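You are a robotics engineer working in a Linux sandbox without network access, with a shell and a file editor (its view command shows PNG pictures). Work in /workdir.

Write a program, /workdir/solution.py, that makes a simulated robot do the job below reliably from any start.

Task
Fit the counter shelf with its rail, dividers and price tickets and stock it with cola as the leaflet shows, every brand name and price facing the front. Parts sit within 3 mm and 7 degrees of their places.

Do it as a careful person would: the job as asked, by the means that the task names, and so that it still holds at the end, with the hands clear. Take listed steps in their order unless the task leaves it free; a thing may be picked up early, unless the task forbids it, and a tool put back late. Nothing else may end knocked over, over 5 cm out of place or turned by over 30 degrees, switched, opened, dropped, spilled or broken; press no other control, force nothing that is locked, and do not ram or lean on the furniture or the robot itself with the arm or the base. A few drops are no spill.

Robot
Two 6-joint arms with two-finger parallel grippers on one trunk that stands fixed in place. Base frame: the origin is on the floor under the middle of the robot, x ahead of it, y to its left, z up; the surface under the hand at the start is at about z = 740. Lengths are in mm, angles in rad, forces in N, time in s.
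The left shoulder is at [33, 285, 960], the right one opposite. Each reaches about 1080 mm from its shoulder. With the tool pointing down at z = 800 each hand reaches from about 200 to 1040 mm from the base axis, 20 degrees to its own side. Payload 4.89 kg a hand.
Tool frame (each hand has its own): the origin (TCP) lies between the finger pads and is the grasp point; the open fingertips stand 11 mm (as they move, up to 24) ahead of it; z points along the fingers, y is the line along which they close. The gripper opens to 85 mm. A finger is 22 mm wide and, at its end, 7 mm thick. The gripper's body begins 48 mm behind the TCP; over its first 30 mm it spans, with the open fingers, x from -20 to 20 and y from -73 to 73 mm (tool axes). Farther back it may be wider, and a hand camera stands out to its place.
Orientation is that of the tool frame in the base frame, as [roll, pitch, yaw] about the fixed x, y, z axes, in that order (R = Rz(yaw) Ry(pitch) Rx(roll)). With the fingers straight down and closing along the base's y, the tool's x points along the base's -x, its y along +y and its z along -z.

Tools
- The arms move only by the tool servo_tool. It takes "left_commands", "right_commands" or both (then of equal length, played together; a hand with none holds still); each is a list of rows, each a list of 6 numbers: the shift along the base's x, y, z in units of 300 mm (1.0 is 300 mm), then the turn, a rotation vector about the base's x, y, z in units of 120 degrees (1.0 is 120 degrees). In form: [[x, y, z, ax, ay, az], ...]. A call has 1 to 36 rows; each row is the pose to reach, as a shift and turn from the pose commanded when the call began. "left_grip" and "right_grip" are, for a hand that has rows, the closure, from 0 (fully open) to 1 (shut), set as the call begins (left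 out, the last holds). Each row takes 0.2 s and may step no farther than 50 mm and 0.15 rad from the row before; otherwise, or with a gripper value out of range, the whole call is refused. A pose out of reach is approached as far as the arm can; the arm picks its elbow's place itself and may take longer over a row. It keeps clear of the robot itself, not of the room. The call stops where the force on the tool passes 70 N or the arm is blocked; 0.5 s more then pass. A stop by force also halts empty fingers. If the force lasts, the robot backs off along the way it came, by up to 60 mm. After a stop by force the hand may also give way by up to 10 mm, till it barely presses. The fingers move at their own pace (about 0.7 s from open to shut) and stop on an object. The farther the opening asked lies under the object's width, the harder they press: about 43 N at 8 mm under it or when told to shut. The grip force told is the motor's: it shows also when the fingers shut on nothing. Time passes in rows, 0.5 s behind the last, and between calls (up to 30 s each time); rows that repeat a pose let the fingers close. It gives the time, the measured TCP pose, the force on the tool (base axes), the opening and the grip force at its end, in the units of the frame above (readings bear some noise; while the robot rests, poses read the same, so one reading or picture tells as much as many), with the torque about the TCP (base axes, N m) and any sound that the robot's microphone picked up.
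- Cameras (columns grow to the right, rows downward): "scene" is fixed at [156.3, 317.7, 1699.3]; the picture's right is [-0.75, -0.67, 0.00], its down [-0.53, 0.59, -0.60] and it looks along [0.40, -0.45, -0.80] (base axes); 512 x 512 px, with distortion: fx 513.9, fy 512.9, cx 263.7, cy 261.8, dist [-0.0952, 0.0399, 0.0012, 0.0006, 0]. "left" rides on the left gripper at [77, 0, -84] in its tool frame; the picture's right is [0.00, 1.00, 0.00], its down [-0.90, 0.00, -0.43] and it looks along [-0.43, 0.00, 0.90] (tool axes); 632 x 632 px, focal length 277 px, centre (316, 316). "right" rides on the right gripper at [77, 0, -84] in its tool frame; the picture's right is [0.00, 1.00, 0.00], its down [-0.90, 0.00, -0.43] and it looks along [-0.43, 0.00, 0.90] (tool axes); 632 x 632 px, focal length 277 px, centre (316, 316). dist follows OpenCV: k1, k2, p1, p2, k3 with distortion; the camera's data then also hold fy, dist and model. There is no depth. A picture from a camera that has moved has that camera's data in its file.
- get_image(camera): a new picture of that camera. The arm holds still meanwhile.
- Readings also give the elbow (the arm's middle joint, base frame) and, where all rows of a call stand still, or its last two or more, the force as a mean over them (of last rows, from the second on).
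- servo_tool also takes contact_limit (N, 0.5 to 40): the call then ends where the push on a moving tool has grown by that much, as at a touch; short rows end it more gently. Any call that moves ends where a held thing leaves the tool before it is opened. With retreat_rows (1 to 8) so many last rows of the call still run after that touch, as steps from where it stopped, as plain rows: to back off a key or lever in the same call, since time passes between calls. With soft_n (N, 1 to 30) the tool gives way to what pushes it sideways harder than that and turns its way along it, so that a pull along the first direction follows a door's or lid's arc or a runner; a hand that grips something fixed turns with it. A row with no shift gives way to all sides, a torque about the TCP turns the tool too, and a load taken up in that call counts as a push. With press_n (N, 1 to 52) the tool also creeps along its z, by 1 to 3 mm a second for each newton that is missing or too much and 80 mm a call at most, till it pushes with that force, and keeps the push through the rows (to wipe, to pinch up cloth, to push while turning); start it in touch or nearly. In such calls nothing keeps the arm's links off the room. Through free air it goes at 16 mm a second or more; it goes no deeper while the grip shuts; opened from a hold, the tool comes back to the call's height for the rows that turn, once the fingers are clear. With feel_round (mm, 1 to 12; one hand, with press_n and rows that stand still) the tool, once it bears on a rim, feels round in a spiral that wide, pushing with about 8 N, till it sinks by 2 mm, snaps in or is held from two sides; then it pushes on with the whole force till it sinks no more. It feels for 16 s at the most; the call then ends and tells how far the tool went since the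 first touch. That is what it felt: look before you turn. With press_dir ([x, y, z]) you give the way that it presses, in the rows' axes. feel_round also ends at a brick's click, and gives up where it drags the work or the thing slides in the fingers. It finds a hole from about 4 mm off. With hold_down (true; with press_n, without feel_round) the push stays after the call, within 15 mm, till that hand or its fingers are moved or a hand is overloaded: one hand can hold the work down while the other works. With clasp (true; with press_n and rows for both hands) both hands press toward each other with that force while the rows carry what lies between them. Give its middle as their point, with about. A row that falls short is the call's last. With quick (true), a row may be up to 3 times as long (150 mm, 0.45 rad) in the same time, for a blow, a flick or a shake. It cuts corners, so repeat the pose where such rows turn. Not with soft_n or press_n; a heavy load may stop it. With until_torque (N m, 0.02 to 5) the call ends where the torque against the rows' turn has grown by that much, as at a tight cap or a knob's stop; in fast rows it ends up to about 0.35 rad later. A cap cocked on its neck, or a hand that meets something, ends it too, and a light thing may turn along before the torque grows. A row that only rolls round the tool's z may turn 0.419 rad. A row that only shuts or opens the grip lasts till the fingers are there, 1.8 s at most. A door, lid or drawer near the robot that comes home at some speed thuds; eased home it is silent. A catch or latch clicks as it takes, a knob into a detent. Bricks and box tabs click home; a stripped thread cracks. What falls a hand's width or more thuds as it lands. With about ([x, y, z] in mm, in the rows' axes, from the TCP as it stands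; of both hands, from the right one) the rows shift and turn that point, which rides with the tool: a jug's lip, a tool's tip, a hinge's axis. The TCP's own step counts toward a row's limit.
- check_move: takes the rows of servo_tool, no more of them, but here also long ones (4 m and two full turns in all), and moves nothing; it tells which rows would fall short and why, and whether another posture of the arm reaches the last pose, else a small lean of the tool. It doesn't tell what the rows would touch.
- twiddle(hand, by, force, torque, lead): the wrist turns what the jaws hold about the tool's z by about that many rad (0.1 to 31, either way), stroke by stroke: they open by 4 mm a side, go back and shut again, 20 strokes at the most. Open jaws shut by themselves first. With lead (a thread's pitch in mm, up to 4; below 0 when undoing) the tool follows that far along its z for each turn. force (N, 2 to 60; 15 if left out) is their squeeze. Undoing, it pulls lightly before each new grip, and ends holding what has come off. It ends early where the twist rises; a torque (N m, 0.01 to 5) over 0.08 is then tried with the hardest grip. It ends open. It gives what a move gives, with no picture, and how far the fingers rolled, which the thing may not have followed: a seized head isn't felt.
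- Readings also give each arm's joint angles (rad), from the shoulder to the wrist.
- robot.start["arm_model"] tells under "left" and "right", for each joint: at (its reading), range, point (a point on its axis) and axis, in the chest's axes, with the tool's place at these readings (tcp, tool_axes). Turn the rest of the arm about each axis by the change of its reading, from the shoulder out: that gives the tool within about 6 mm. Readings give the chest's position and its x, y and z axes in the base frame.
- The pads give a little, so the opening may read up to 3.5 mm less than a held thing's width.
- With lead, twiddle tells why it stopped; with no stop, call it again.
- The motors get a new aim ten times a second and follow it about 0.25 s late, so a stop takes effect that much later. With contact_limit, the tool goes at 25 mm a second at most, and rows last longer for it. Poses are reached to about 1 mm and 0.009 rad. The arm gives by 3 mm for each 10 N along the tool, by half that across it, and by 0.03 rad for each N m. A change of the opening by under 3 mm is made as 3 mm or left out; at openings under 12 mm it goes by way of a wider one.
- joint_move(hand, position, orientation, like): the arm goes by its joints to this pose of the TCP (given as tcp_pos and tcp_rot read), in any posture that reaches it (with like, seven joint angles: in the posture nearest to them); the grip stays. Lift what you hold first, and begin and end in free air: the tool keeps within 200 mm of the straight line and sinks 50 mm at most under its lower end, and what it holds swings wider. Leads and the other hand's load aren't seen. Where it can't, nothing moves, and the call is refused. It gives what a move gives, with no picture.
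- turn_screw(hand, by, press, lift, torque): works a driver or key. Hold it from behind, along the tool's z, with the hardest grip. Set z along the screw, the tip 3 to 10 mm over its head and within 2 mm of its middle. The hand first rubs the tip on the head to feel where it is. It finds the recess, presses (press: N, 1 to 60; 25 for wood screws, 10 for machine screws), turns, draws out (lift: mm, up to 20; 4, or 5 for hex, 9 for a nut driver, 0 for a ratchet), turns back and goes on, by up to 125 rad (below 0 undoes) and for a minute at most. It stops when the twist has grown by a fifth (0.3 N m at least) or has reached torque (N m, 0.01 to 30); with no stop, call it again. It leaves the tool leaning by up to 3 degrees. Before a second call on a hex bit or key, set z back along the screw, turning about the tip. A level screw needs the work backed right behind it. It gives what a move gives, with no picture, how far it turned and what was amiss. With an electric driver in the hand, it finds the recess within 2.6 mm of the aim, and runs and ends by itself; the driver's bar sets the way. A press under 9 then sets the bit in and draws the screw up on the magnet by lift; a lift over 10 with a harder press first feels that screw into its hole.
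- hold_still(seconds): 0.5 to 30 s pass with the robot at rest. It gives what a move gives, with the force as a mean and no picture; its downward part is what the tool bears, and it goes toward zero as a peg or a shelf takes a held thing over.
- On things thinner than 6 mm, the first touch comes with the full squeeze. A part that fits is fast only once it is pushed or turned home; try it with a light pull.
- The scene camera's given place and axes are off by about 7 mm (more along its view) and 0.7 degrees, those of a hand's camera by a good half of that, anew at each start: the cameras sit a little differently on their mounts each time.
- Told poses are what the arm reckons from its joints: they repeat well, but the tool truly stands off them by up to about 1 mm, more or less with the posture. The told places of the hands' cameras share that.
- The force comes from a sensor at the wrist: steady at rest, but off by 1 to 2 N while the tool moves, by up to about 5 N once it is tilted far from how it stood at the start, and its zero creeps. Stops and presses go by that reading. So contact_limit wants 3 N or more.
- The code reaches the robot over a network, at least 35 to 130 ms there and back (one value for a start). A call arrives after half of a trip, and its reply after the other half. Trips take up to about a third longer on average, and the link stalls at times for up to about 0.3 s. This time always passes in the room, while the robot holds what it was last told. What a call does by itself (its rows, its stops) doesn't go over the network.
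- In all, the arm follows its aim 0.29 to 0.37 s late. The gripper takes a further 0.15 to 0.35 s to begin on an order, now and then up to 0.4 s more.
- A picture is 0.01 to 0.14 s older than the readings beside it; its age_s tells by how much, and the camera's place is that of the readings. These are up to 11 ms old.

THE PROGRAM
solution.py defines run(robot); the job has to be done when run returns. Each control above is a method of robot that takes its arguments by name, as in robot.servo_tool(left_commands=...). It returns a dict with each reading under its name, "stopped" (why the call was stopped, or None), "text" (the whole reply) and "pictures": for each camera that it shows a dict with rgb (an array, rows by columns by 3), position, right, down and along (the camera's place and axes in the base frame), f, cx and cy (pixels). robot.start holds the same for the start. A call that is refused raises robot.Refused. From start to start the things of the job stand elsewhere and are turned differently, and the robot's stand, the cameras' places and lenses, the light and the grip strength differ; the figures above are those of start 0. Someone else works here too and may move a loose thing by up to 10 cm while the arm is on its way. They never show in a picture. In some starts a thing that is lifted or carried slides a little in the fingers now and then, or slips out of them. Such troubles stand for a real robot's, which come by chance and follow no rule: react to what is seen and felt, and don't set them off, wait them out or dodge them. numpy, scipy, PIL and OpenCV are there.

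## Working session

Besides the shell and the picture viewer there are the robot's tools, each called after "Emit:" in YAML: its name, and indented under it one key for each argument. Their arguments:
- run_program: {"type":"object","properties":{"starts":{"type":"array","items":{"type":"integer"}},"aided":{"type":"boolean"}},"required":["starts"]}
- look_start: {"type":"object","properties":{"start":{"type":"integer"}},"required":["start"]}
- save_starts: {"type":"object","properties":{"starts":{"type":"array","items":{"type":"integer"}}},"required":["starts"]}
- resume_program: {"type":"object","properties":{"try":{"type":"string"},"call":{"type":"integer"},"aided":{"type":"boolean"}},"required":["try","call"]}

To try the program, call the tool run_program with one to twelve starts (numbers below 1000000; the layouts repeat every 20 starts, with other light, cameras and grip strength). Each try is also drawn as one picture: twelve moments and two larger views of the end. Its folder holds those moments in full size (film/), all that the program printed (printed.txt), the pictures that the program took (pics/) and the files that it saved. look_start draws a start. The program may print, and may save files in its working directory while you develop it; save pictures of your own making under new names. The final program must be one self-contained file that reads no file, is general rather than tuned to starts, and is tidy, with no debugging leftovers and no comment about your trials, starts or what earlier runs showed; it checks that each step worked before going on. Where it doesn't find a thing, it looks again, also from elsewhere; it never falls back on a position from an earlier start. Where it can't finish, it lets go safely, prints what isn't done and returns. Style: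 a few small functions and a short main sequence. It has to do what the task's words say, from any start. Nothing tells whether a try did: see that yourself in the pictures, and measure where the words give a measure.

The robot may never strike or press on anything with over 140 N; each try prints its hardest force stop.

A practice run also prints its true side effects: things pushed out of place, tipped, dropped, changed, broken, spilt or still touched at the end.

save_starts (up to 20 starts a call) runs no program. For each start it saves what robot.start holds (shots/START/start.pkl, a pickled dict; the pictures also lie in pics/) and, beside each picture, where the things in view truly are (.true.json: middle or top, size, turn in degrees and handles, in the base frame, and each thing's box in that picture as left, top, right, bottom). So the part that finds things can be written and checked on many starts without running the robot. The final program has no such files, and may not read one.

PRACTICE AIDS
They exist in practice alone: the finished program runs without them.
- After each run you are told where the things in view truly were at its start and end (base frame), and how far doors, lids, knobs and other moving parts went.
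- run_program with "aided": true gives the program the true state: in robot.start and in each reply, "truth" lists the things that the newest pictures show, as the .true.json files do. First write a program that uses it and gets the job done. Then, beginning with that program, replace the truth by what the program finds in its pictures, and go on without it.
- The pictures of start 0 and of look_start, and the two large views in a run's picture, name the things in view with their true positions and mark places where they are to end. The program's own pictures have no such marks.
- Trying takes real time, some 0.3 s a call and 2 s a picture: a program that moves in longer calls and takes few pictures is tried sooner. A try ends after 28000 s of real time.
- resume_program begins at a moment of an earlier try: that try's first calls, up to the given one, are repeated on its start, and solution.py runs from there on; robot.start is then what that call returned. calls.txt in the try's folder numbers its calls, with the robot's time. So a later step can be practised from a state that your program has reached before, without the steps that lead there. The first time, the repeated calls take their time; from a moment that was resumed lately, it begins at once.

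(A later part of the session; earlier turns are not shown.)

```bash
cd /workdir; wc -l dev/p[1-5]_*.py; cat dev/p4_arm.py
```

```text
  170 dev/p1_geom.py
  176 dev/p2_models.py
  248 dev/p3_vision.py
  235 dev/p4_arm.py
  724 dev/p5_job.py
 1553 total


# ---------------------------------------------------------------- moving

Posture = namedtuple("Posture", "balls roll reached")
LINK_RADII = [(42, 54), (45, 54), (45, 54), (44, 44, 44, 44, 48, 68), (62, 85), (70, 55, 55, 55, 60, 75)]
TRUNK = (0, 0, 820)
DETOURS = [(0, 0), *((r * np.cos(a), r * np.sin(a)) for r in (80, 170) for a in np.arange(8) * np.pi / 4)]
WAYS = sorted(product((0, 25, 50, 80, 115, 150), DETOURS), key=lambda way: way[0] + 0.3 * length(way[1]))


class Arm:
    def __init__(self, robot, name):
        self.robot, self.name, self.side = robot, name, 1 if name == "left" else -1
        self.base = np.add(robot.start["chest position"], robot.start["arm_model"][name]["point"][0])
        self.rest = frame((470, 450 * self.side, 1130)) @ DOWN
        self.mount, self.balance = np.eye(4), None
        self.held = self.grasp = None
        self.tried = np.zeros((0, 3))
        self.note(robot.start)
        self.aim = self.pose

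    def note(self, reply):
        keys = "tcp_pos", "tcp_rot", "grip_width", "contact_force"
        position, angles, self.opening, force = (reply[f"{self.name}_{key}"] for key in keys)
        self.pose = frame(position, Rotation.from_euler("xyz", angles).as_rotvec(degrees=True))
        self.force = np.array(force)
        if self.held:
            self.held.pose = self.pose @ inv(self.grasp.pose)

    def posture(self, poses):
        """For tool poses: balls along the arm's links, the wrist's roll, and whether the arm gets there."""
        x, y, z = (poses[..., :3, k] for k in range(3))
        wrist = origin(poses) - 242 * z
        out = wrist - self.base
        radius = length(out[..., :2]).clip(135)
        heading = np.arctan2(out[..., 1], out[..., 0]) + self.side * np.arcsin(134 / radius)
        across = np.stack([-np.sin(heading), np.cos(heading), 0 * heading], -1)
        ahead = unit(np.cross(z, across))
        span = out - 100 * ahead + 134 * self.side * across
        stretch = length(span)[..., None].clip(40, 817)
        along = (425 ** 2 - 392 ** 2 + stretch ** 2) / (2 * stretch)
        elbow = self.base + along * unit(span) + np.sqrt(425 ** 2 - along ** 2) * np.cross(unit(span), across)
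        inward = -134 * self.side * across
        joints = [wrist + 100 * z, wrist, wrist - 100 * ahead, self.base + span,
                  elbow, elbow + inward, self.base + inward]
        balls = [np.concatenate([a + (b - a) * (k + 1) / len(radii), 0 * stretch + radius], -1)
                 for a, b, radii in zip(joints, joints[1:], LINK_RADII) for k, radius in enumerate(radii)]
        balls, roll = np.stack(balls, -2), np.degrees(np.arctan2(dot(y, ahead), -dot(x, ahead)))
        hand_to_upper_arm = length(balls[..., -6:, :3] - (origin(poses) - 70 * z)[..., None, :]).min(-1)
        to_trunk, outward = length(balls[..., :3] - TRUNK).min(-1), self.side * dot(z, across)
        reached = ((190 < stretch[..., 0]) & (stretch[..., 0] < 808) & (radius > 230) & (hand_to_upper_arm > 190)
                   & (to_trunk > 250) & (abs(roll) < 168) & (-0.9 < outward) & (outward < 0.78) & (z[..., 2] < -0.4))
        return Posture(balls, roll, reached)

    def balls(self, poses, opening):
        hand = np.tile(gripper(round(opening)).balls, poses.shape[:-2] + (1, 1))
        hand[..., :3] = apply(poses, hand[..., :3])
        return np.concatenate([hand, self.posture(poses).balls], -2)

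    def bulk(self):
        """Balls that fill the arm as it stands; a loaded one needs room to go down as well."""
        lowered = frame(-self.held.kind.lift * UP) @ self.pose if self.held else self.pose
        return np.r_[self.balls(self.pose, self.opening), self.posture(lowered).balls]

    def parts(self):
        """The hand and the arm as things that block the view."""
        centres, radii = np.hsplit(self.posture(self.pose).balls, [3])
        links = Bulk(centres - radii, centres + radii, None)
        return [Thing(gripper(round(self.opening)), self.pose), Thing(links, np.eye(4))]

    def line(self, start, end, step):
        """Poses on the straight way to end, with the wrist rolling the way round that it can."""
        roll = self.posture(end).roll - self.posture(start).roll
        swing = turn_of(inv(start) @ end @ spin(-roll))
        count = int(max(length(origin(end - start)), 4 * (abs(roll) + length(swing))) / step) + 1
        share = np.linspace(0, 1, count + 1)[1:]
        return frame(np.outer(share, origin(end - start))) @ start @ spin(share, swing) @ spin(share * roll)

    def servo(self, poses, **options):
        """Runs through poses; tells whether a touch ended the move."""
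        rows = np.c_[origin(poses - self.aim) / 300, turn_of(poses @ inv(self.aim)) / 120]
        commands = {f"{self.name}_commands": rows.tolist()}
        if not options and "fall short" in self.robot.check_move(**commands)["text"]:
            raise Blocked(f"the {self.name} arm would not get there")
        reply = self.robot.servo_tool(**commands, **options)
        self.note(reply)
        off, turned = length(origin(self.pose - poses[-1])), length(turn_of(inv(self.pose) @ poses[-1]))
        self.aim = poses[-1] if turned < 1 else self.pose
        if reply["stopped"] or "out of reach" in reply["text"] or off > 1.5 + 0.6 * length(self.force):
            self.aim = frame(origin(self.pose - self.aim)) @ self.aim
        if self.held and self.opening < self.grasp.width - 0.6 * min(self.grasp.squeeze, self.grasp.width):
            thing, self.held = self.held, None
            thing.score = 0
            raise Trouble(f"the {thing.kind.name} slipped out")
        if reply["stopped"] and "contact_limit" in options:
            return True
        if reply["stopped"] or off > 6 or turned > 3:
            raise Blocked(f"the {self.name} arm did not get there ({reply['stopped'] or 'out of reach'})")
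        return False

    def move(self, end, step=30, **options):
        poses = self.line(self.aim, end, step)
        return any(self.servo(poses[k:k + 20], **options) for k in range(0, len(poses), 20))

    def follow(self, way):
        """Goes from corner to corner; where it is blocked, it returns to the last one."""
        for start, end in zip([self.aim] + way, way):
            try:
                if not np.allclose(start, end, atol=0.01):
                    self.move(end)
            except Blocked:
                self.move(start)
                raise

    def line_up(self, pose):
        """Takes out the arm's own error till the held thing's foot is where it would be at a pose."""
        foot = frame(-self.held.shape.half[2] * UP)
        for attempt in range(4):
            miss, twist = origin((pose - self.held.pose) @ foot), turn_of(pose @ inv(self.held.pose))
            if length(miss) < 0.7 and (length(twist) < 0.3 or attempt):
                return
            self.move((frame(miss) if attempt else pose @ inv(self.held.pose)) @ self.aim)

    def stay(self, **options):
        self.servo(np.array([self.aim] * 3), **options)

    def open(self, opening):
        self.held = None
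        self.stay(**{f"{self.name}_grip": float(np.clip(1 - opening / 85.3, 0, 1))})

    def close(self, thing, grasp):
        self.open(grasp.width - grasp.squeeze)
        if not -min(5, 0.4 * grasp.width) < self.opening - grasp.width < 4:
            raise Trouble(f"the fingers missed the {thing.kind.name}")
        self.hold(thing, grasp)

    def hold(self, thing, grasp):
        """From now on the thing rides with the tool, just as the two stand."""
        self.held, self.grasp = thing, grasp._replace(pose=inv(thing.pose) @ self.pose)

    def creep(self, end, limit=6):
        """Goes on gently till the tool is at end or stays blocked; gives the distance left."""
        for _ in range(3):
            if not self.move(end, 3, contact_limit=limit) or length(origin(end - self.pose)) < 5:
                break
        return length(origin(end - self.pose))

    def feel(self, direction):
        """Steps sideways by the millimetre till the held thing meets a wall."""
        self.stay()
        before = self.force
        for _ in range(9):
            self.servo(np.array([frame(direction) @ self.aim] * 3))
            if (before - self.force) @ direction > 2:
                return
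        raise Trouble(f"the {self.held.kind.name} met no wall")


def backed(tool, distance=70):
    return tool @ frame(-distance * UP)


def raised(pose, height):
    return frame(max(0, height - pose[2, 3]) * UP) @ pose


def padded(radii):
    """Ball radii with the extra room that the robot keeps round its links."""
    return radii + 15 * (radii > 40)


class Room:
    """What an arm has to keep clear of: things, the table, the walls round it, and the other arm's balls."""

    def __init__(self, arm, things, area, other):
        self.arm, self.area, self.other = arm, area, other
        skins = [apply(thing.pose, thing.shape.skin) for thing in things]
        self.tree = cKDTree(np.concatenate([np.zeros((1, 3)), *skins]), balanced_tree=False)

    def gaps(self, points, radii=0):
        near = self.tree.query(points, distance_upper_bound=130)[0]
        return (np.minimum(near, points[..., 2] - TABLE) - radii).min(-1)

    def clearance(self, poses, opening):
        """How much room the arm has at each of the poses; it needs twice as much from walls and the other arm."""
        balls = self.arm.balls(poses, opening)
        centres, radii = balls[..., :3], balls[..., 3]
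        to_other = (cdist(centres.reshape(-1, 3), self.other[:, :3]) - padded(self.other[:, 3])).min(1)
        to_walls = (self.area[1] + 120 - centres[..., :2]).min(-1)
        spare = np.minimum(to_other.reshape(radii.shape) - padded(radii), to_walls - radii).min(-1)
        return np.minimum(spare / 2, self.gaps(centres, radii * 1.05))

    def allows(self, poses, opening, margin, load=None):
        """Whether the arm is clear at all the poses, and its load too, even if that slides."""
        slides = () if load is None else (SLIDE, 0)
        return (self.arm.posture(poses).reached.all() and (self.clearance(poses, opening) > margin).all()
                and all((self.gaps(apply(poses, load) - slide * UP) > margin).all() for slide in slides))

    def allows_grip(self, tool, grasp, margin):
        """Whether the open hand can come in to a tool pose and close there."""
        way_in = np.array([backed(tool, distance) for distance in range(0, 71, 10)])
        return self.allows(way_in[:1], grasp.width, 0) and self.allows(way_in, grasp.width + grasp.spare, margin)

    def way(self, start, end, opening, load=None):
        """Corner poses of a free way: up, across, perhaps round something, and down. None if there is none."""
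        lowest = max(start[2, 3], end[2, 3]) if load is not None else 1020
        middle = self.arm.line(start, end, 12)

        @lru_cache(None)
        def clear_of(height, leaving):
            """The corner over the start or the end, if the way to it is free."""
            pose = start if leaving else end
            corner = raised(pose, height)
            if not self.arm.posture(corner).reached:
                corner = frame((SLIDE + 7) * leaving * UP) @ pose
            return corner if self.allows(self.arm.line(pose, corner, 12), opening, -1) else None

        for rise, aside in WAYS if load is not None else WAYS + [(-50, (0, 0)), (-100, (0, 0))]:
            high = lowest + rise
            via = [raised(frame((*aside, 0)) @ middle[len(middle) // 2], high)]
            starts = [[clear_of(high, True), *via * any(aside)]]
            if load is not None and high > start[2, 3] + 2 * SLIDE:
                starts.append([clear_of(start[2, 3] + SLIDE + 7, True), *via])
            for corners in starts:
                corners += [clear_of(high, False), end]
                if all(corner is not None for corner in corners) and self.allows_corners(corners, opening, load):
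                    return corners
        return None

    def allows_corners(self, corners, opening, load):
        """Whether a way is free, by a margin that grows away from its ends."""
        poses = np.concatenate([self.arm.line(a, b, 12) for a, b in zip(corners, corners[1:])])
        margin = (0.3 * cdist(origin(poses), origin(np.array([corners[0], corners[-1]]))).min(1)).clip(3, 18)
        return all(self.allows(poses[k::4], opening, margin[k::4], load) for k in range(min(4, len(poses))))
```

```bash
cd /workdir; cat dev/p5_job.py
```

```text
# ---------------------------------------------------------------- the job

# A move; halt is where the thing is measured before it goes down, and way is how the tool gets there.
Move = namedtuple("Move", "arm thing grasp goal halt way", defaults=(None, None))
STEPS, TRIES = 64, 12  # in all, and for one place
ASIDE = SLIDE + 15  # how high over the table a thing is brought in
REACH = np.array([(200, -750), (1150, 650)])  # where the shelf is looked for
WORK_SPACE = np.array([(-270, -700), (490, 700)])  # round the shelf: where things are looked for and the arms stay
CAMERA = np.array([[77.0, 0, -84]])


def misfit(thing, goal):
    """How far a thing is from a goal pose, as a share of what is allowed."""
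    gaps = inv(goal @ thing.kind.symmetries) @ thing.pose
    return max(length(origin(gaps[0])) / 3, length(turn_of(gaps)).min() / 7, not thing.front_known)


class Counter:
    """What is known of the table and the things on it."""

    def __init__(self, robot):
        self.robot, self.arms = robot, [Arm(robot, "left"), Arm(robot, "right")]
        self.area, self.field = REACH, None
        self.shelf, self.rack, self.leaflet, self.things = None, None, None, []
        self.passed = set()

    def other(self, arm):
        return self.arms[arm is self.arms[0]]

    def holder(self, thing):
        return next((arm for arm in self.arms if arm.held is thing), None)

    def besides(self, *skipped):
        known = [self.shelf, self.rack, self.leaflet, *self.things]
        return [thing for thing in known if thing and thing.score > FAINT and thing not in skipped]

    def on_shelf(self, thing):
        return (abs(origin(inv(self.shelf.pose) @ thing.pose)) < SHELF.half)[:2].all()

    def move_shelf(self, pose):
        """Takes note of the shelf's pose; what is in it goes along."""
        if not self.shelf:
            self.shelf, self.area = Thing(SHELF, pose), origin(pose)[:2] + WORK_SPACE
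        for thing in self.things:
            if self.on_shelf(thing) and not self.holder(thing):
                thing.pose = pose @ inv(self.shelf.pose) @ thing.pose
        self.shelf.pose = pose

    def missing(self, kind):
        return sum(place.kind is kind for place in PLACES) - sum(thing.kind is kind for thing in self.things)

    def goal(self, place):
        return self.shelf.pose @ frame(place.position)

    def open_places(self):
        """The places still to fill, in the leaflet's order. What is newly put in has to fit with room to spare."""
        resting = [thing for thing in self.things if thing.score > FAINT and not self.holder(thing)]
        self.passed = {place for place in PLACES for thing in resting if thing.kind is place.kind
                       and misfit(thing, self.goal(place)) < (1 if place in self.passed else 0.7)}
        return [place for place in PLACES if place not in self.passed]

    def room(self, arm, skipped=None, parked=False):
        """What is in an arm's way now, or once the other arm is parked."""
        other = self.other(arm)
        balls = other.balls(other.rest, 85) if parked else other.bulk()
        return Room(arm, self.besides(skipped, arm.held), self.area, balls)

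    def go(self, arm, end):
        """Takes a hand to a pose by a free way; tells whether there was one."""
        load = apply(inv(arm.grasp.pose), arm.held.kind.load) if arm.held else None
        room = self.room(arm)
        way = room.allows(end[None], arm.opening, 3) and room.way(arm.aim, end, arm.opening, load)
        arm.follow(way or [])
        return bool(way)

    def edge_away(self, arm):
        """Takes a short step that gives the hand more room, or else brings it nearer to its rest pose."""
        room, homeward = self.room(arm), arm.line(arm.aim, arm.rest, 20)[0]
        steps = [*frame(20 * np.r_[np.eye(3), -np.eye(3)]) @ arm.aim, backed(arm.aim, 20), homeward]

        def worth(end):
            clearance = room.clearance(arm.line(arm.aim, end, 7), arm.opening).clip(None, 20)
            left = length(origin(end - arm.rest)) + 2 * length(turn_of(inv(end) @ arm.rest))
            return 4 * clearance.min() + 2 * clearance[-1] + 30 * arm.posture(end).reached - left

        for end in sorted(steps, key=worth, reverse=True):
            with suppress(Blocked):
                if not arm.move(end, 10, contact_limit=10):
                    return

    def park(self, arm):
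        """Takes a hand to its rest pose; while there is no free way, it edges away."""
        for _ in range(12):
            with suppress(Blocked):
                if length(origin(arm.aim - arm.rest)) < 5 or self.go(arm, arm.rest):
                    return
            self.edge_away(arm)
        raise Trouble(f"the {arm.name} arm has no way back")

    def look(self, arm):
        picture = self.robot.get_image(camera=arm.name)["pictures"][arm.name]
        return View(picture, arm, arm.parts()[:1] + self.other(arm).parts())

    def visit(self, arm, poses):
        """Pictures from those of the poses that a hand gets to."""
        for pose in poses:
            with suppress(Blocked):
                if self.go(arm, pose):
                    yield self.look(arm)


# ---------------------------------------------------------------- finding the things

def tour(counter, poses_for):
    """Pictures by each free hand from those of its poses that it gets to; a loaded hand stays where it is."""
    views = []
    for arm in counter.arms:
        if arm.held:
            views.append(counter.look(arm))
        else:
            views += counter.visit(arm, poses_for(arm.side))
            counter.park(arm)
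    return views


def over_table(side):
    spots = np.array([(430, 330, 1150), (560, 90, 1150), (720, 340, 1150)]) * (1, side, 1)
    return frame(spots + RANDOM.uniform(-15, 15, 3)) @ DOWN


def elsewhere(side):
    spots = np.array([(520, 500, 1080), (800, 450, 1080), (760, 180, 1130), (480, 60, 1060)]) * (1, side, 1)
    return frame(spots + RANDOM.uniform(-50, 50, spots.shape)) @ spin(RANDOM.uniform(-90, 90, len(spots))) @ DOWN


def over_shelf(shelf, side):
    spots = np.array([(-215, 60, 260), (-60, 0, 280), (-20, 50, 280), (-20, 50, 280)]) * (1, side, 1)
    return shelf.pose @ frame(spots, [(0, -20, 0), (0, 0, 0), (0, 0, 90), (0, 0, -90)]) @ DOWN


def find_shelf(counter, views):
    """Finds the shelf and looks at it from close by. Till the things are known, this sets the cameras right too."""
    if not counter.things:
        counter.shelf, counter.area = None, REACH
        for arm in counter.arms:
            arm.mount = np.eye(4)
    if not (counter.shelf and fit(SHELF, counter.shelf.pose, views, counter.things, RESTING)[1] > 0.45):
        poses = search(SHELF, frame(TABLE * UP) @ spin(RANDOM.uniform(-20, 20, 3000)), views, [], counter.area)
        near = [counter.shelf.pose] if counter.shelf else []
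        pose, support = best(fit(SHELF, pose, views, counter.things, RESTING, reach=12) for pose in near + poses)
        if support < 0.3:
            raise Trouble("the shelf is not in view")
        counter.move_shelf(pose)
    views += tour(counter, lambda side: over_shelf(counter.shelf, side))
    arms = [] if counter.things else counter.arms
    for reach in (12, 4):
        pose, support = fit(SHELF, counter.shelf.pose, views, counter.things, RESTING, reach=reach, arms=arms)
        counter.move_shelf(pose)
    if support < (0.4 if counter.things else 0.5):
        raise Trouble("the shelf is not where it seemed")


def survey(counter):
    """Looks the table over and finds every thing on it; for what is missing it looks from elsewhere too."""
    views = tour(counter, over_table)
    find_shelf(counter, views)
    doubtful = [thing for thing in counter.things if not confirmed(counter, thing, views)]
    counter.things = [thing for thing in counter.things if thing not in doubtful]
    for attempt in range(3):
        for kind in KINDS:
            find_missing(counter, kind, views, [thing for thing in doubtful if thing.kind is kind])
        find_leaflet(counter, views)
        if counter.leaflet and len(counter.things) == len(PLACES) or attempt == 2:
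            break
        views += tour(counter, elsewhere)
    if counter.field is None:
        counter.field = np.percentile([origin(t.pose)[:2] for t in [counter.shelf, *counter.things]], [0, 100], axis=0)


def confirmed(counter, thing, views):
    """Whether a thing is held, hidden by others, or about where it was. In the shelf, a faint fit does not move it."""
    if thing.score < FAINT or counter.holder(thing):
        return bool(counter.holder(thing))
    pose, (right, due) = thing.pose, count_marks(thing.shape, thing.pose, views, counter.besides(thing))
    if due < 60 or measure(counter, thing, views) > CLEAR:
        return True
    if counter.on_shelf(thing) and right > 0.5 * due:
        thing.pose, thing.score = pose, 1.0
    return thing.score > CLEAR


def find_leaflet(counter, views):
    """The leaflet stands behind the shelf; it is pale up to its border and not beyond."""
    if counter.leaflet and fit(LEAFLET, counter.leaflet.pose, views, counter.things, 0 * RESTING)[1] > 0.5:
        return
    spots = RANDOM.uniform((130, -300, 0), (430, 300, 0), (5000, 3))
    poses = counter.shelf.pose @ frame(spots) @ spin(RANDOM.uniform(-15, 15, len(spots)))
    likely = poses[np.argsort(match(ROUND_LEAFLET, poses, views) - match(LEAFLET, poses, views))[:8]]
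    pose, support = best(fit(LEAFLET, pose, views, counter.things, RESTING, reach=12) for pose in likely)
    if support > 0.45:
        counter.leaflet = Thing(LEAFLET, pose)


def rack_under(rail):
    """The rail stands in the rack's hindmost slot."""
    return Thing(RACK, max(rail.pose @ FLIPS[:2], key=lambda p: p[0, 0]) @ frame((-36, 0, TABLE - rail.pose[2, 3])))


def judge(counter, thing, pose, views, freedom, pivot=None):
    """Fits a thing from a rough pose; gives the pose and how well it agrees with the pictures."""
    others = counter.besides(thing)
    pose, support = fit(thing.shape, pose, views, others, freedom, pivot)
    return pose, support * match(thing.shape, pose, views, others)


def best(fits):
    return max(fits, key=lambda pose_and_score: pose_and_score[1], default=(None, 0))


def apart(thing, pose, other):
    """How far a thing's corners lie apart in two poses."""
    return length(apply(pose - other, thing.shape.corners)).max()


def fits_in_hand(counter, thing, views, hand):
    """The best fits of a held thing: as only slid down, and as turned between the pads too."""
    slid = frame(np.outer(np.linspace(0, -SLIDE, 4), UP)) @ thing.pose
    turned = frame(origin(slid - thing.pose))[:, None] @ hand @ spin([0, -8, 8], Y) @ inv(hand) @ thing.pose
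    freedom = LOOSE if thing.shape.round else PINCHED
    free = [judge(counter, thing, pose, views, freedom, hand) for pose in turned.reshape(-1, 4, 4)]
    return (best(judge(counter, thing, pose, views, SLID, frame(origin(hand))) for pose in slid),
            max(free, key=lambda fitted: fitted[1] - length(turn_of(inv(thing.pose) @ fitted[0])) / 120))


def fits_at_rest(counter, thing, views):
    """The best fits of a thing that is not held: as standing or lying flat, and as leaning in any way."""
    rough = [thing.pose, *climb(thing.shape, thing.pose[None], views, True)]
    free = best(judge(counter, thing, pose, views, LOOSE) for pose in rough)
    starts = [thing.pose, free[0]]
    if not thing.front_known and (fallen(thing) or not thing.shape.round):
        starts.append(thing.pose @ (CAN_ENDS[-1] if thing.shape.round else spin(90, X)))
    return best(judge(counter, thing, thing.shape.settled(pose), views, RESTING) for pose in starts), free


def measure(counter, thing, views):
    """Measures a thing near its last pose, by the plainest fit that explains the pictures; gives its score."""
    arm = counter.holder(thing)
    plain, free = fits_in_hand(counter, thing, views, arm.pose) if arm else fits_at_rest(counter, thing, views)
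    enough = 0.8 if arm and not thing.kind.artwork else 0.55
    agreed = plain[1] > enough * free[1] or plain[1] > FAINT and apart(thing, plain[0], free[0]) < 3.5
    pose, score = plain if agreed else free
    thing.score = 1.0 if arm else score
    if score > FAINT:
        thing.pose = thing.shape.unspun(pose, thing.pose)
        if thing.kind.artwork:
            read_front(counter, thing, views)
    return score


def read_front(counter, thing, views):
    """Turns a thing's pose so that its front is where the print shows; a can is turned over only on good grounds."""
    artwork, ends = thing.kind.artwork, CAN_ENDS if thing.kind is COLA_CAN else CAN_ENDS[:1]
    odds = np.concatenate([read_artwork(artwork, thing.pose @ end, views, counter.besides(thing)) for end in ends])
    odds[len(artwork.turns):] -= 8
    turns = (ends[:, None] @ artwork.turns).reshape(-1, 4, 4)
    turn = turns[odds.argmax()]
    lead = odds.max() - odds[length(turn_of(inv(turn) @ turns)) > 20].max()
    if lead > 5 or not thing.front_known:
        thing.pose, thing.front_known = thing.pose @ turn, lead > 5
    return lead


def overlaps(thing, others):
    core = apply(thing.pose, thing.kind.load * (1 - np.minimum(1, 8 / thing.shape.half)))
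    return inside(core, others, 1).mean() > 0.15


def find_missing(counter, kind, views, doubtful):
    """Searches for the things of a kind that are not known: standing ones first, then fallen ones, then faint ones."""
    in_rack = counter.rack and not kind.shape.round
    first_area = origin(counter.rack.pose)[:2] + [(-120, -230), (120, 230)] if in_rack else counter.area
    for tilts, levels, area in (([0], [0 if kind.shape.round else 8], first_area), ([0, 90, 90], LEVELS, counter.area),
                                (range(0, 180), LEVELS, counter.area)):
        if not counter.missing(kind):
            return
        poses = spin(RANDOM.uniform(0, 360, 4000)) @ spin(RANDOM.choice(tilts, 4000), X if kind is DIVIDER else Y)
        poses, tilting = kind.shape.grounded(poses, RANDOM.choice(levels, 4000)), len(tilts) > 3
        poses = search(kind.shape, poses, views, counter.besides(), area, tilting)
        fits = [judge(counter, Thing(kind.shape, pose), pose, views, LOOSE if tilting else RESTING) for pose in poses]
        for pose, score in sorted(fits, key=lambda f: -f[1]):
            thing = Thing(kind.shape, pose, kind)
            if score > 0.8 * FAINT and fits_in(counter, thing):
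                if measure(counter, thing, views) > CLEAR:
                    adopt(counter, thing)
                else:
                    doubtful.append(thing)
    for thing in sorted(doubtful, key=lambda t: -t.score - 0.03 * t.front_known):
        if thing.score > FAINT:
            adopt(counter, thing)


def fits_in(counter, thing):
    """Whether a thing is wanted, lies on the table, and is not one of the known ones."""
    on_table = within(origin(thing.pose)[:2], *counter.area) and -4 < thing.shape.height(thing.pose) < 105
    return counter.missing(thing.kind) and on_table and not overlaps(thing, counter.things)
< truncated lines 308-393 >
...m(arm, thing, parked=True) for arm in arms}
    beside = {arm: counter.room(arm, thing, parked=counter.other(arm).held is not thing) for arm in arms}
    margin, failures = 3 if thing.shape.round else 0, {}
    options = [option for arm in arms for option in options_for(counter, arm, thing, goals)]
    for _, number, move in sorted(options, key=lambda option: option[0]):
        arm, _, grasp, goal = move[:4]
        tool, load = thing.pose @ grasp.pose, apply(inv(grasp.pose), thing.kind.load)
        if (arm, number) not in failures:
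            failures[arm, number] = 0 if arm.held is thing or beside[arm].allows_grip(tool, grasp, margin) else np.inf
        if failures[arm, number] >= 3 or not rooms[arm].allows_grip(goal @ grasp.pose, grasp, margin):
            continue
        halts = frame([(-12, 0, lift), (0, 0, lift)]) @ goal
        for halt in islice((h for h in halts if rooms[arm].allows((h @ grasp.pose)[None], grasp.width, 3, load)), 1):
            way = rooms[arm].way(tool, halt @ grasp.pose, grasp.width, load)
            if way and (arm.held is thing or beside[arm].way(arm.rest, backed(tool), grasp.width + grasp.spare)):
                arm.tried = np.r_[arm.tried, apply(tool, CAMERA), apply(goal @ grasp.pose, CAMERA)]
                return move._replace(halt=halt, way=way)
            failures[arm, number] += 1
        if sum(count for count in failures.values() if count < np.inf) > 12:
            break
    return None


def plan_in(counter, thing, place):
    """A move to a place, or None. A fallen can or bottle has to be stood up first, to be gripped truly."""
    if thing.shape.round and fallen(thing):
        return None
    return plan(counter, thing, counter.goal(place) @ thing.kind.symmetries, thing.kind.lift, counter.arms)


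def free_spots(counter, thing, posed):
    """Poses for a thing, tilted like posed, on bare parts of the table within easy reach."""
    (near, right), (_, left) = counter.field
    tree = counter.room(counter.arms[0], thing).tree
    grid = np.array(list(product(np.arange(near + 50, near + 400, 20), np.arange(right, left + 1, 20), [TABLE + 15])))
    cost = 0.1 * (length(grid - origin(thing.pose)) + grid[:, 0]) - tree.query(grid)[0].clip(0, 140)
    spots, rest = [], grid[np.argsort(cost)]
    while len(spots) < 8 and len(rest):
        spots.append(rest[0])
        rest = rest[length(rest - rest[0]) > 70]
    poses = frame(spots)[:, None] @ spin(np.arange(0, 360, 30)) @ frame(-origin(posed)) @ posed
    poses = thing.shape.grounded(poses.reshape(-1, 4, 4), 0)
    return poses[tree.query(apply(poses, thing.kind.load))[0].min(-1) > 20]


def resting_poses(thing):
    """How a thing may be put down to be gripped anew: upright, the way it is, or, if that is upside down, lying."""
    now = [thing.shape.settled(thing.pose), thing.pose]
    if not thing.kind.artwork:
        return now
    if tilt_of(now[0]) < 100:
        return [np.eye(4)] + now
    lying = spin(90, Y) @ spin(np.arange(0, 360, 30 if thing.shape.round else 180))
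    return [np.eye(4), *lying] + now * (not thing.shape.round)


def leads_on(counter, move, place):
    """Whether a thing that is put aside can then be gripped for its place, or at least be stood up."""
    later, thing = copy(counter), Thing(move.thing.shape, move.goal, move.thing.kind)
    later.things = [thing if other is move.thing else other for other in counter.things]
    return (not thing.kind.artwork or plan_in(later, thing, place)
            or fallen(thing) and plan(later, thing, free_spots(later, thing, np.eye(4)), ASIDE, counter.arms))


def plan_aside(counter, thing, place, arms):
    """A move onto the table, if possible one that leads on; or None."""
    moves = []
    for posed in resting_poses(thing):
        spots = free_spots(counter, thing, posed)
        while len(moves) < 12 and (move := plan(counter, thing, spots, ASIDE, arms)):
            if leads_on(counter, move, place):
                return move
            moves.append(move)
            spots = spots[(length(turn_of(inv(move.goal) @ spots)) > 40) | (length(origin(spots - move.goal)) > 150)]
    return moves[-1] if moves else None


def hand_over_poses(thing):
    """Poses in the air in which one hand can hold a long plate by its edges and the other by its faces."""
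    lengthwise = spin(90 * (thing.kind is RAIL))
    return (frame((560, 0, 1040), [(45, 0, 0), (-45, 0, 0)])[:, None] @ lengthwise @ FLIPS).reshape(-1, 4, 4)


def candidates(counter, place):
    """The things that may go to a place: first those that are held or astray, then all, the nearest first."""
    held = [arm.held for arm in counter.arms if arm.held]
    filled = [counter.goal(passed) for passed in counter.passed]
    things = [t for t in counter.things if t.kind is place.kind and all(misfit(t, goal) >= 1 for goal in filled)]
    things.sort(key=lambda t: length(origin(t.pose - counter.goal(place))))
    return [held] if held else [[t for t in things if counter.on_shelf(t) or fallen(t)], things]


def fallen(thing):
    return tilt_of(thing.pose @ thing.kind.symmetries).min() > 10


# ---------------------------------------------------------------- making a move

def take(counter, move):
    """Grips a thing on the table or in the other hand, checking on the way in that it is still there."""
    arm, thing, grasp = move[:3]
    giver = counter.holder(thing)
    if not giver:
        counter.park(counter.other(arm))
    arm.open(grasp.width + grasp.spare)
    if not counter.go(arm, backed(thing.pose @ grasp.pose)):
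        counter.park(arm)
        if not counter.go(arm, backed(thing.pose @ grasp.pose)):
            raise Trouble(f"there is no way to the {thing.kind.name}")
    view = counter.look(arm)
    notice_changes(counter, view)
    pose, support = fit(thing.shape, thing.pose, [view], counter.besides(thing), 0.3 * RESTING, reach=12)
    if support < 0.25:
        raise Trouble(f"the {thing.kind.name} has moved")
    thing.pose = pose
    arm.move(backed(pose @ grasp.pose, 45))
    if arm.creep(pose @ grasp.pose) > 3:
        raise Trouble(f"the fingers met something at the {thing.kind.name}")
    arm.close(thing, grasp)
    if giver:
        release(giver)
        counter.park(giver)


def release(arm):
    arm.open(arm.grasp.width + arm.grasp.spare)
    arm.move(backed(arm.aim), 20)


def carry(counter, move):
    """Brings a thing over its goal and measures how it sits in the hand; gives the pictures."""
    arm, thing = move[:2]
    if not arm.held:
        take(counter, move)
    if not counter.go(arm, move.halt @ arm.grasp.pose):
        counter.park(counter.other(arm))
        arm.follow(move.way)
    views = watch(counter, counter.other(arm), thing) + [counter.look(arm)]
    if measure(counter, thing, views) < FAINT:
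        raise Trouble(f"the {thing.kind.name} does not show in the hand")
    arm.hold(thing, arm.grasp)
    return views


def slide_in(arm, goal, wall, lean, height):
    """Starts a plate between two walls: it feels for one, levels out there and backs off a little."""
    half = arm.held.shape.half
    axis, corner = np.cross(wall, UP), half @ abs(wall) * wall - half[2] * UP
    entry = frame(height * UP - 3 * wall + origin(goal), -lean * axis) @ frame(-origin(goal)) @ goal
    arm.move(entry @ arm.grasp.pose, 5)
    arm.line_up(entry)
    arm.feel(wall)
    corner = corner + origin(arm.held.pose)
    arm.move(frame(corner - 1.5 * wall, lean * axis) @ frame(-corner) @ arm.aim, 2)


def lower(arm, goal):
    """Brings the held thing to just over a goal."""
    near = frame(16 * UP) @ goal
    arm.move(raised(goal @ arm.grasp.pose, arm.aim[2, 3]), 15)
    if arm.creep(near @ arm.grasp.pose) < 3:
        arm.line_up(near)


def set_down(counter, arm, goal):
    """Sets the held thing down gently, lets go, and gives pictures of it."""
    thing, helper = arm.held, counter.other(arm)
    if arm.creep(frame((goal[2, 3] - thing.pose[2, 3] - 3) * UP) @ arm.aim) > 9:
        arm.move(frame(30 * UP) @ arm.aim, 10)
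        raise Trouble(f"the {thing.kind.name} does not go down")
    release(arm)
    thing.pose = goal
    views = [counter.look(helper), counter.look(arm)]
    counter.park(helper)
    return views


def check(counter, thing, views, goal, allowed):
    if measure(counter, thing, views) < FAINT or misfit(thing, goal) > allowed:
        raise Trouble(f"the {thing.kind.name} is not where it was put")


def sits_well(counter, move):
    """Whether a carried thing sits in the hand about as planned; if not, the other hand makes room."""
    gap = inv(move.halt) @ move.thing.pose
    well = length(turn_of(gap)) < 10 and length(origin(gap)) < 12
    if not well:
        counter.park(counter.other(move.arm))
    return well


def put_in(counter, move):
    arm, thing = move[:2]
    views = carry(counter, move)
    goal = locate_shelf(counter, views) @ move.goal
    if sits_well(counter, move):
        if thing.kind is RAIL:
            slide_in(arm, goal, counter.shelf.pose[:3, 1], 2.5, 41.5)
        elif thing.kind is DIVIDER:
            slide_in(arm, goal, counter.shelf.pose[:3, 0], 0, 54)
        else:
            lower(arm, goal)
        views = set_down(counter, arm, goal)
        check(counter, thing, views, locate_shelf(counter, views) @ goal, 0.7)


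def put_aside(counter, move):
    carry(counter, move)
    if sits_well(counter, move):
        lower(move.arm, move.goal)
        check(counter, move.thing, set_down(counter, move.arm, move.goal), move.goal, 3)


def drags(counter, thing):
    """Level shifts that take a thing to where it lies free, those that meet the least on their way first."""
    points, others = apply(thing.pose, thing.shape.skin[::3]) + 2.5 * UP, counter.besides(thing)
    room, touching, shifts = counter.room(counter.arms[0], thing), inside(points, others, 1).sum(), {}
    for direction in (counter.shelf.pose @ spin(np.arange(0, 360, 3)))[:, :3, 0]:
        met = []
        for distance in range(10, 400, 10):
            moved = points + distance * direction
            met.append(inside(moved, others, 1).sum())
            if met[-1] > touching + 30 or not within(moved[:, :2], *counter.area + [[25], [-25]]).all():
                break
            if distance > 30 and room.tree.query(moved)[0].min() > 22:
                shifts[tuple(distance * direction)] = distance + 3 * sum(met)
                break
    return np.array(sorted(shifts, key=shifts.get))


def drag(counter, thing):
    """Slides a fallen plate out of a tight spot under the shut fingertips; tells whether there was a way."""
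    face = np.eye(3)[thing.shape.half.argmin()]
    if abs(thing.pose[2, :3] @ face) < 0.85:
        return False
    for shift, arm, turn in product(drags(counter, thing)[:8], counter.arms, (0, 90, -90, 45, -45)):
        lead = 0.2 * thing.shape.half * (1 - face) * (unit(shift) @ thing.pose[:3, :3])
        tool = frame(apply(thing.pose, lead[None])[0] + (fingertip(0) + 6) * UP, turn * UP) @ DOWN
        way = np.r_[arm.line(backed(tool), tool, 12), arm.line(tool, frame(shift) @ tool, 12)]
        if counter.room(arm, thing, parked=True).allows(way, 0, 0):
            counter.park(counter.other(arm))
            arm.open(0)
            if counter.go(arm, backed(tool)):
                arm.creep(backed(tool, -8), 4)
                with suppress(Blocked):
                    arm.servo(np.r_[[arm.aim] * 4, arm.line(arm.aim, frame(shift) @ arm.aim, 13)], press_n=6)
                arm.move(backed(arm.aim))
                thing.pose = frame(shift) @ thing.pose
                examine(counter, thing)
                return True
    return False


def regrip(counter, thing, place):
    """Brings a thing to where it can be gripped anew; tells whether there was such a move."""
    holder = counter.holder(thing)
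    arms = [holder] if holder else counter.arms
    move = not thing.kind.artwork and plan(counter, thing, hand_over_poses(thing), 0, arms)
    if move and (not holder or apart(thing, thing.pose, move.halt) > 30):
        carry(counter, move)
    elif move := plan_aside(counter, thing, place, arms):
        put_aside(counter, move)
    return bool(move) or not holder and not thing.shape.round and drag(counter, thing)


def advance(counter, place):
    """Brings a thing to a place, or at least a step nearer to that."""
    for things in candidates(counter, place):
        for thing in things:
            if not counter.holder(thing) and (fallen(thing) or not thing.front_known):
                examine(counter, thing)
            if move := plan_in(counter, thing, place):
                return put_in(counter, move)
        if any(regrip(counter, thing, place) for thing in things):
            return None
    for thing in things:
        thing.score = 0
    raise Trouble(f"no {place.kind.name} is where it can be gripped")


def withdraw(counter):
    """Takes the empty hands away from the things."""
    for arm in sorted(counter.arms, key=lambda arm: arm.opening < 80):
        if not arm.held:
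            if arm.opening < 80:
                arm.open(min(85, arm.opening + 20))
                arm.move(backed(arm.aim, 30), 15, contact_limit=10)
            counter.park(arm)
            arm.open(85)


def give_up(counter):
    """Puts what is still held on the table, or at least lowers it till it rests, and clears the hands."""
    for arm in counter.arms:
        with suppress(Trouble):
            thing = arm.held
            if thing and (move := plan(counter, thing, free_spots(counter, thing, thing.pose), ASIDE, [arm])):
                put_aside(counter, move)
        with suppress(Trouble):
            if arm.held:
                arm.creep(frame(-arm.held.shape.height(arm.held.pose) * UP) @ arm.aim)
                release(arm)
    with suppress(Trouble):
        withdraw(counter)


def next_place(counter, tries):
    """The first open place that is still worth a try and takes what the hands hold, or None."""
    held = [arm.held.kind for arm in counter.arms if arm.held]
    return next((place for place in counter.open_places() if tries[place] < TRIES and held in ([], [place.kind])), None)


def run(robot):
    counter, tries, must_look = Counter(robot), dict.fromkeys(PLACES, 0), True
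    for _ in range(STEPS):
        try:
            if must_look:
                withdraw(counter)
                survey(counter)
            place = next_place(counter, tries)
            if place:
                tries[place] += 1
                advance(counter, place)
            elif must_look:
                break
            must_look = not place
        except (Trouble, robot.Refused) as trouble:
            print(f"Looking again: {trouble}.")
            must_look = True
    give_up(counter)
    undone = [f"{place.kind.name} at {place.position[:2]}" for place in counter.open_places()]
    print("Not done: " + ", ".join(undone) if undone else "The shelf is fitted and stocked.")
```

```bash
cd /workdir; sed -n 305,396p dev/p5_job.py
```

```text
    """Whether a thing is wanted, lies on the table, and is not one of the known ones."""
    on_table = within(origin(thing.pose)[:2], *counter.area) and -4 < thing.shape.height(thing.pose) < 105
    return counter.missing(thing.kind) and on_table and not overlaps(thing, counter.things)


def adopt(counter, thing):
    if fits_in(counter, thing):
        counter.things.append(thing)
        if thing.kind is RAIL and not counter.rack:
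            counter.rack = rack_under(thing)


def viewpoints(counter, arm, thing, front):
    """Hand poses from which a thing shows well, the best first; front is the side that matters most."""
    bearing, tilt, distance = np.array(list(product(range(0, 360, 15), (30, 15), (210, 280)))).T
    stand_back = frame(np.c_[0.5 * distance - 20, 0 * tilt, -distance])
    poses = frame(origin(thing.pose)) @ spin(bearing) @ spin(-tilt, Y) @ DOWN @ stand_back
    poses = poses[arm.posture(poses).reached]
    marks, others = thing.shape.marks, counter.besides(thing) + counter.other(arm).parts()

    def worth(pose):
        eye = apply(pose, CAMERA)[0]
        in_sight = ~hidden(eye, apply(thing.pose, marks.point), others)
        shown = facing(eye, thing.pose, marks.point, marks.normal).clip(0) * in_sight
        sight = eye - origin(thing.pose)
        return shown.sum() * (2 + unit(sight) @ front) / np.sqrt(length(sight)) * RANDOM.uniform(1, 1.1)

    return sorted(poses, key=worth, reverse=True)


def watch(counter, arm, thing, front=-X):
    """A picture of a thing by a free hand, from the best place that it gets to."""
    if arm.opening < 80:
        arm.open(85)
    room = counter.room(arm)
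    poses = (pose for pose in viewpoints(counter, arm, thing, front) if room.allows(pose[None], 85, 15))
    return list(islice(counter.visit(arm, islice(poses, 8)), 1))


def examine(counter, thing):
    """Looks at a thing from several sides."""
    arm = counter.arms[int(thing.pose[1, 3] < 0)]
    counter.park(counter.other(arm))
    views = [view for side in spin([180, 60, -60])[:, :3, 0] for view in watch(counter, arm, thing, 1.9 * side)]
    if views and measure(counter, thing, views) < FAINT:
        raise Trouble(f"the {thing.kind.name} has moved")


def locate_shelf(counter, views):
    """Measures the shelf anew and gives its shift since the last time."""
    before = counter.shelf.pose
    pose, support = fit(SHELF, before, views, counter.things, 0.3 * RESTING)
    if support < 0.4:
        raise Trouble("the shelf has moved")
    counter.move_shelf(pose)
    return pose @ inv(before)


def notice_changes(counter, view):
    """Raises Trouble if a picture shows that a thing on the table has gone from its spot."""
    for thing in counter.things:
        if not counter.holder(thing) and not counter.on_shelf(thing):
            right, due = count_marks(thing.shape, thing.pose, [view], counter.besides(thing))
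            if due > 50 and right < 0.3 * due:
                raise Trouble(f"a {thing.kind.name} has moved")


# ---------------------------------------------------------------- choosing a move

def options_for(counter, arm, thing, goals):
    """The moves at which an arm reaches a thing and a goal for it, with their costs; tried ones cost more."""
    held = arm.held is thing
    grasps = Grasps(*(np.array([column]) for column in arm.grasp)) if held else thing.kind.grasps
    picks, puts = thing.pose @ grasps.pose, goals[:, None] @ grasps.pose
    start, end = arm.posture(picks), arm.posture(puts)
    lever = length((grasps.pinch @ thing.pose[:3, :3].T)[:, :2]) * thing.shape.round
    cost = (grasps.cost + tilt_of(picks, -1) + tilt_of(puts, -1) - 200 * held
            + 10 * abs(puts[..., 0, 1]) * thing.shape.round + 4 * puts[..., 0, 0]
            + 0.02 * (abs(start.roll) + abs(end.roll) + length(origin(picks) - arm.base))
            + 0.03 * length(origin(backed(puts, 240)) - arm.base) + 0.05 * length(origin(goals - thing.pose))[:, None]
            + RANDOM.uniform(0, 2, puts.shape[:2]))
    cost += 6 * sum((length(apply(tools, CAMERA) - arm.tried) < 40).sum(-1) for tools in (picks, puts))
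    return [(cost[g, k], k, Move(arm, thing, select(grasps, k), goals[g]))
            for g, k in np.argwhere(start.reached & end.reached & (lever < 65))]


def plan(counter, thing, goals, lift, arms):
    """The plainest move by which one of the arms gets a thing to one of the goals, or None."""
    rooms = {arm: counter.room(arm, thing, parked=True) for arm in arms}
    beside = {arm: counter.room(arm, thing, parked=counter.other(arm).held is not thing) for arm in arms}
    margin, failures = 3 if thing.shape.round else 0, {}
    options = [option for arm in arms for option in options_for(counter, arm, thing, goals)]
```

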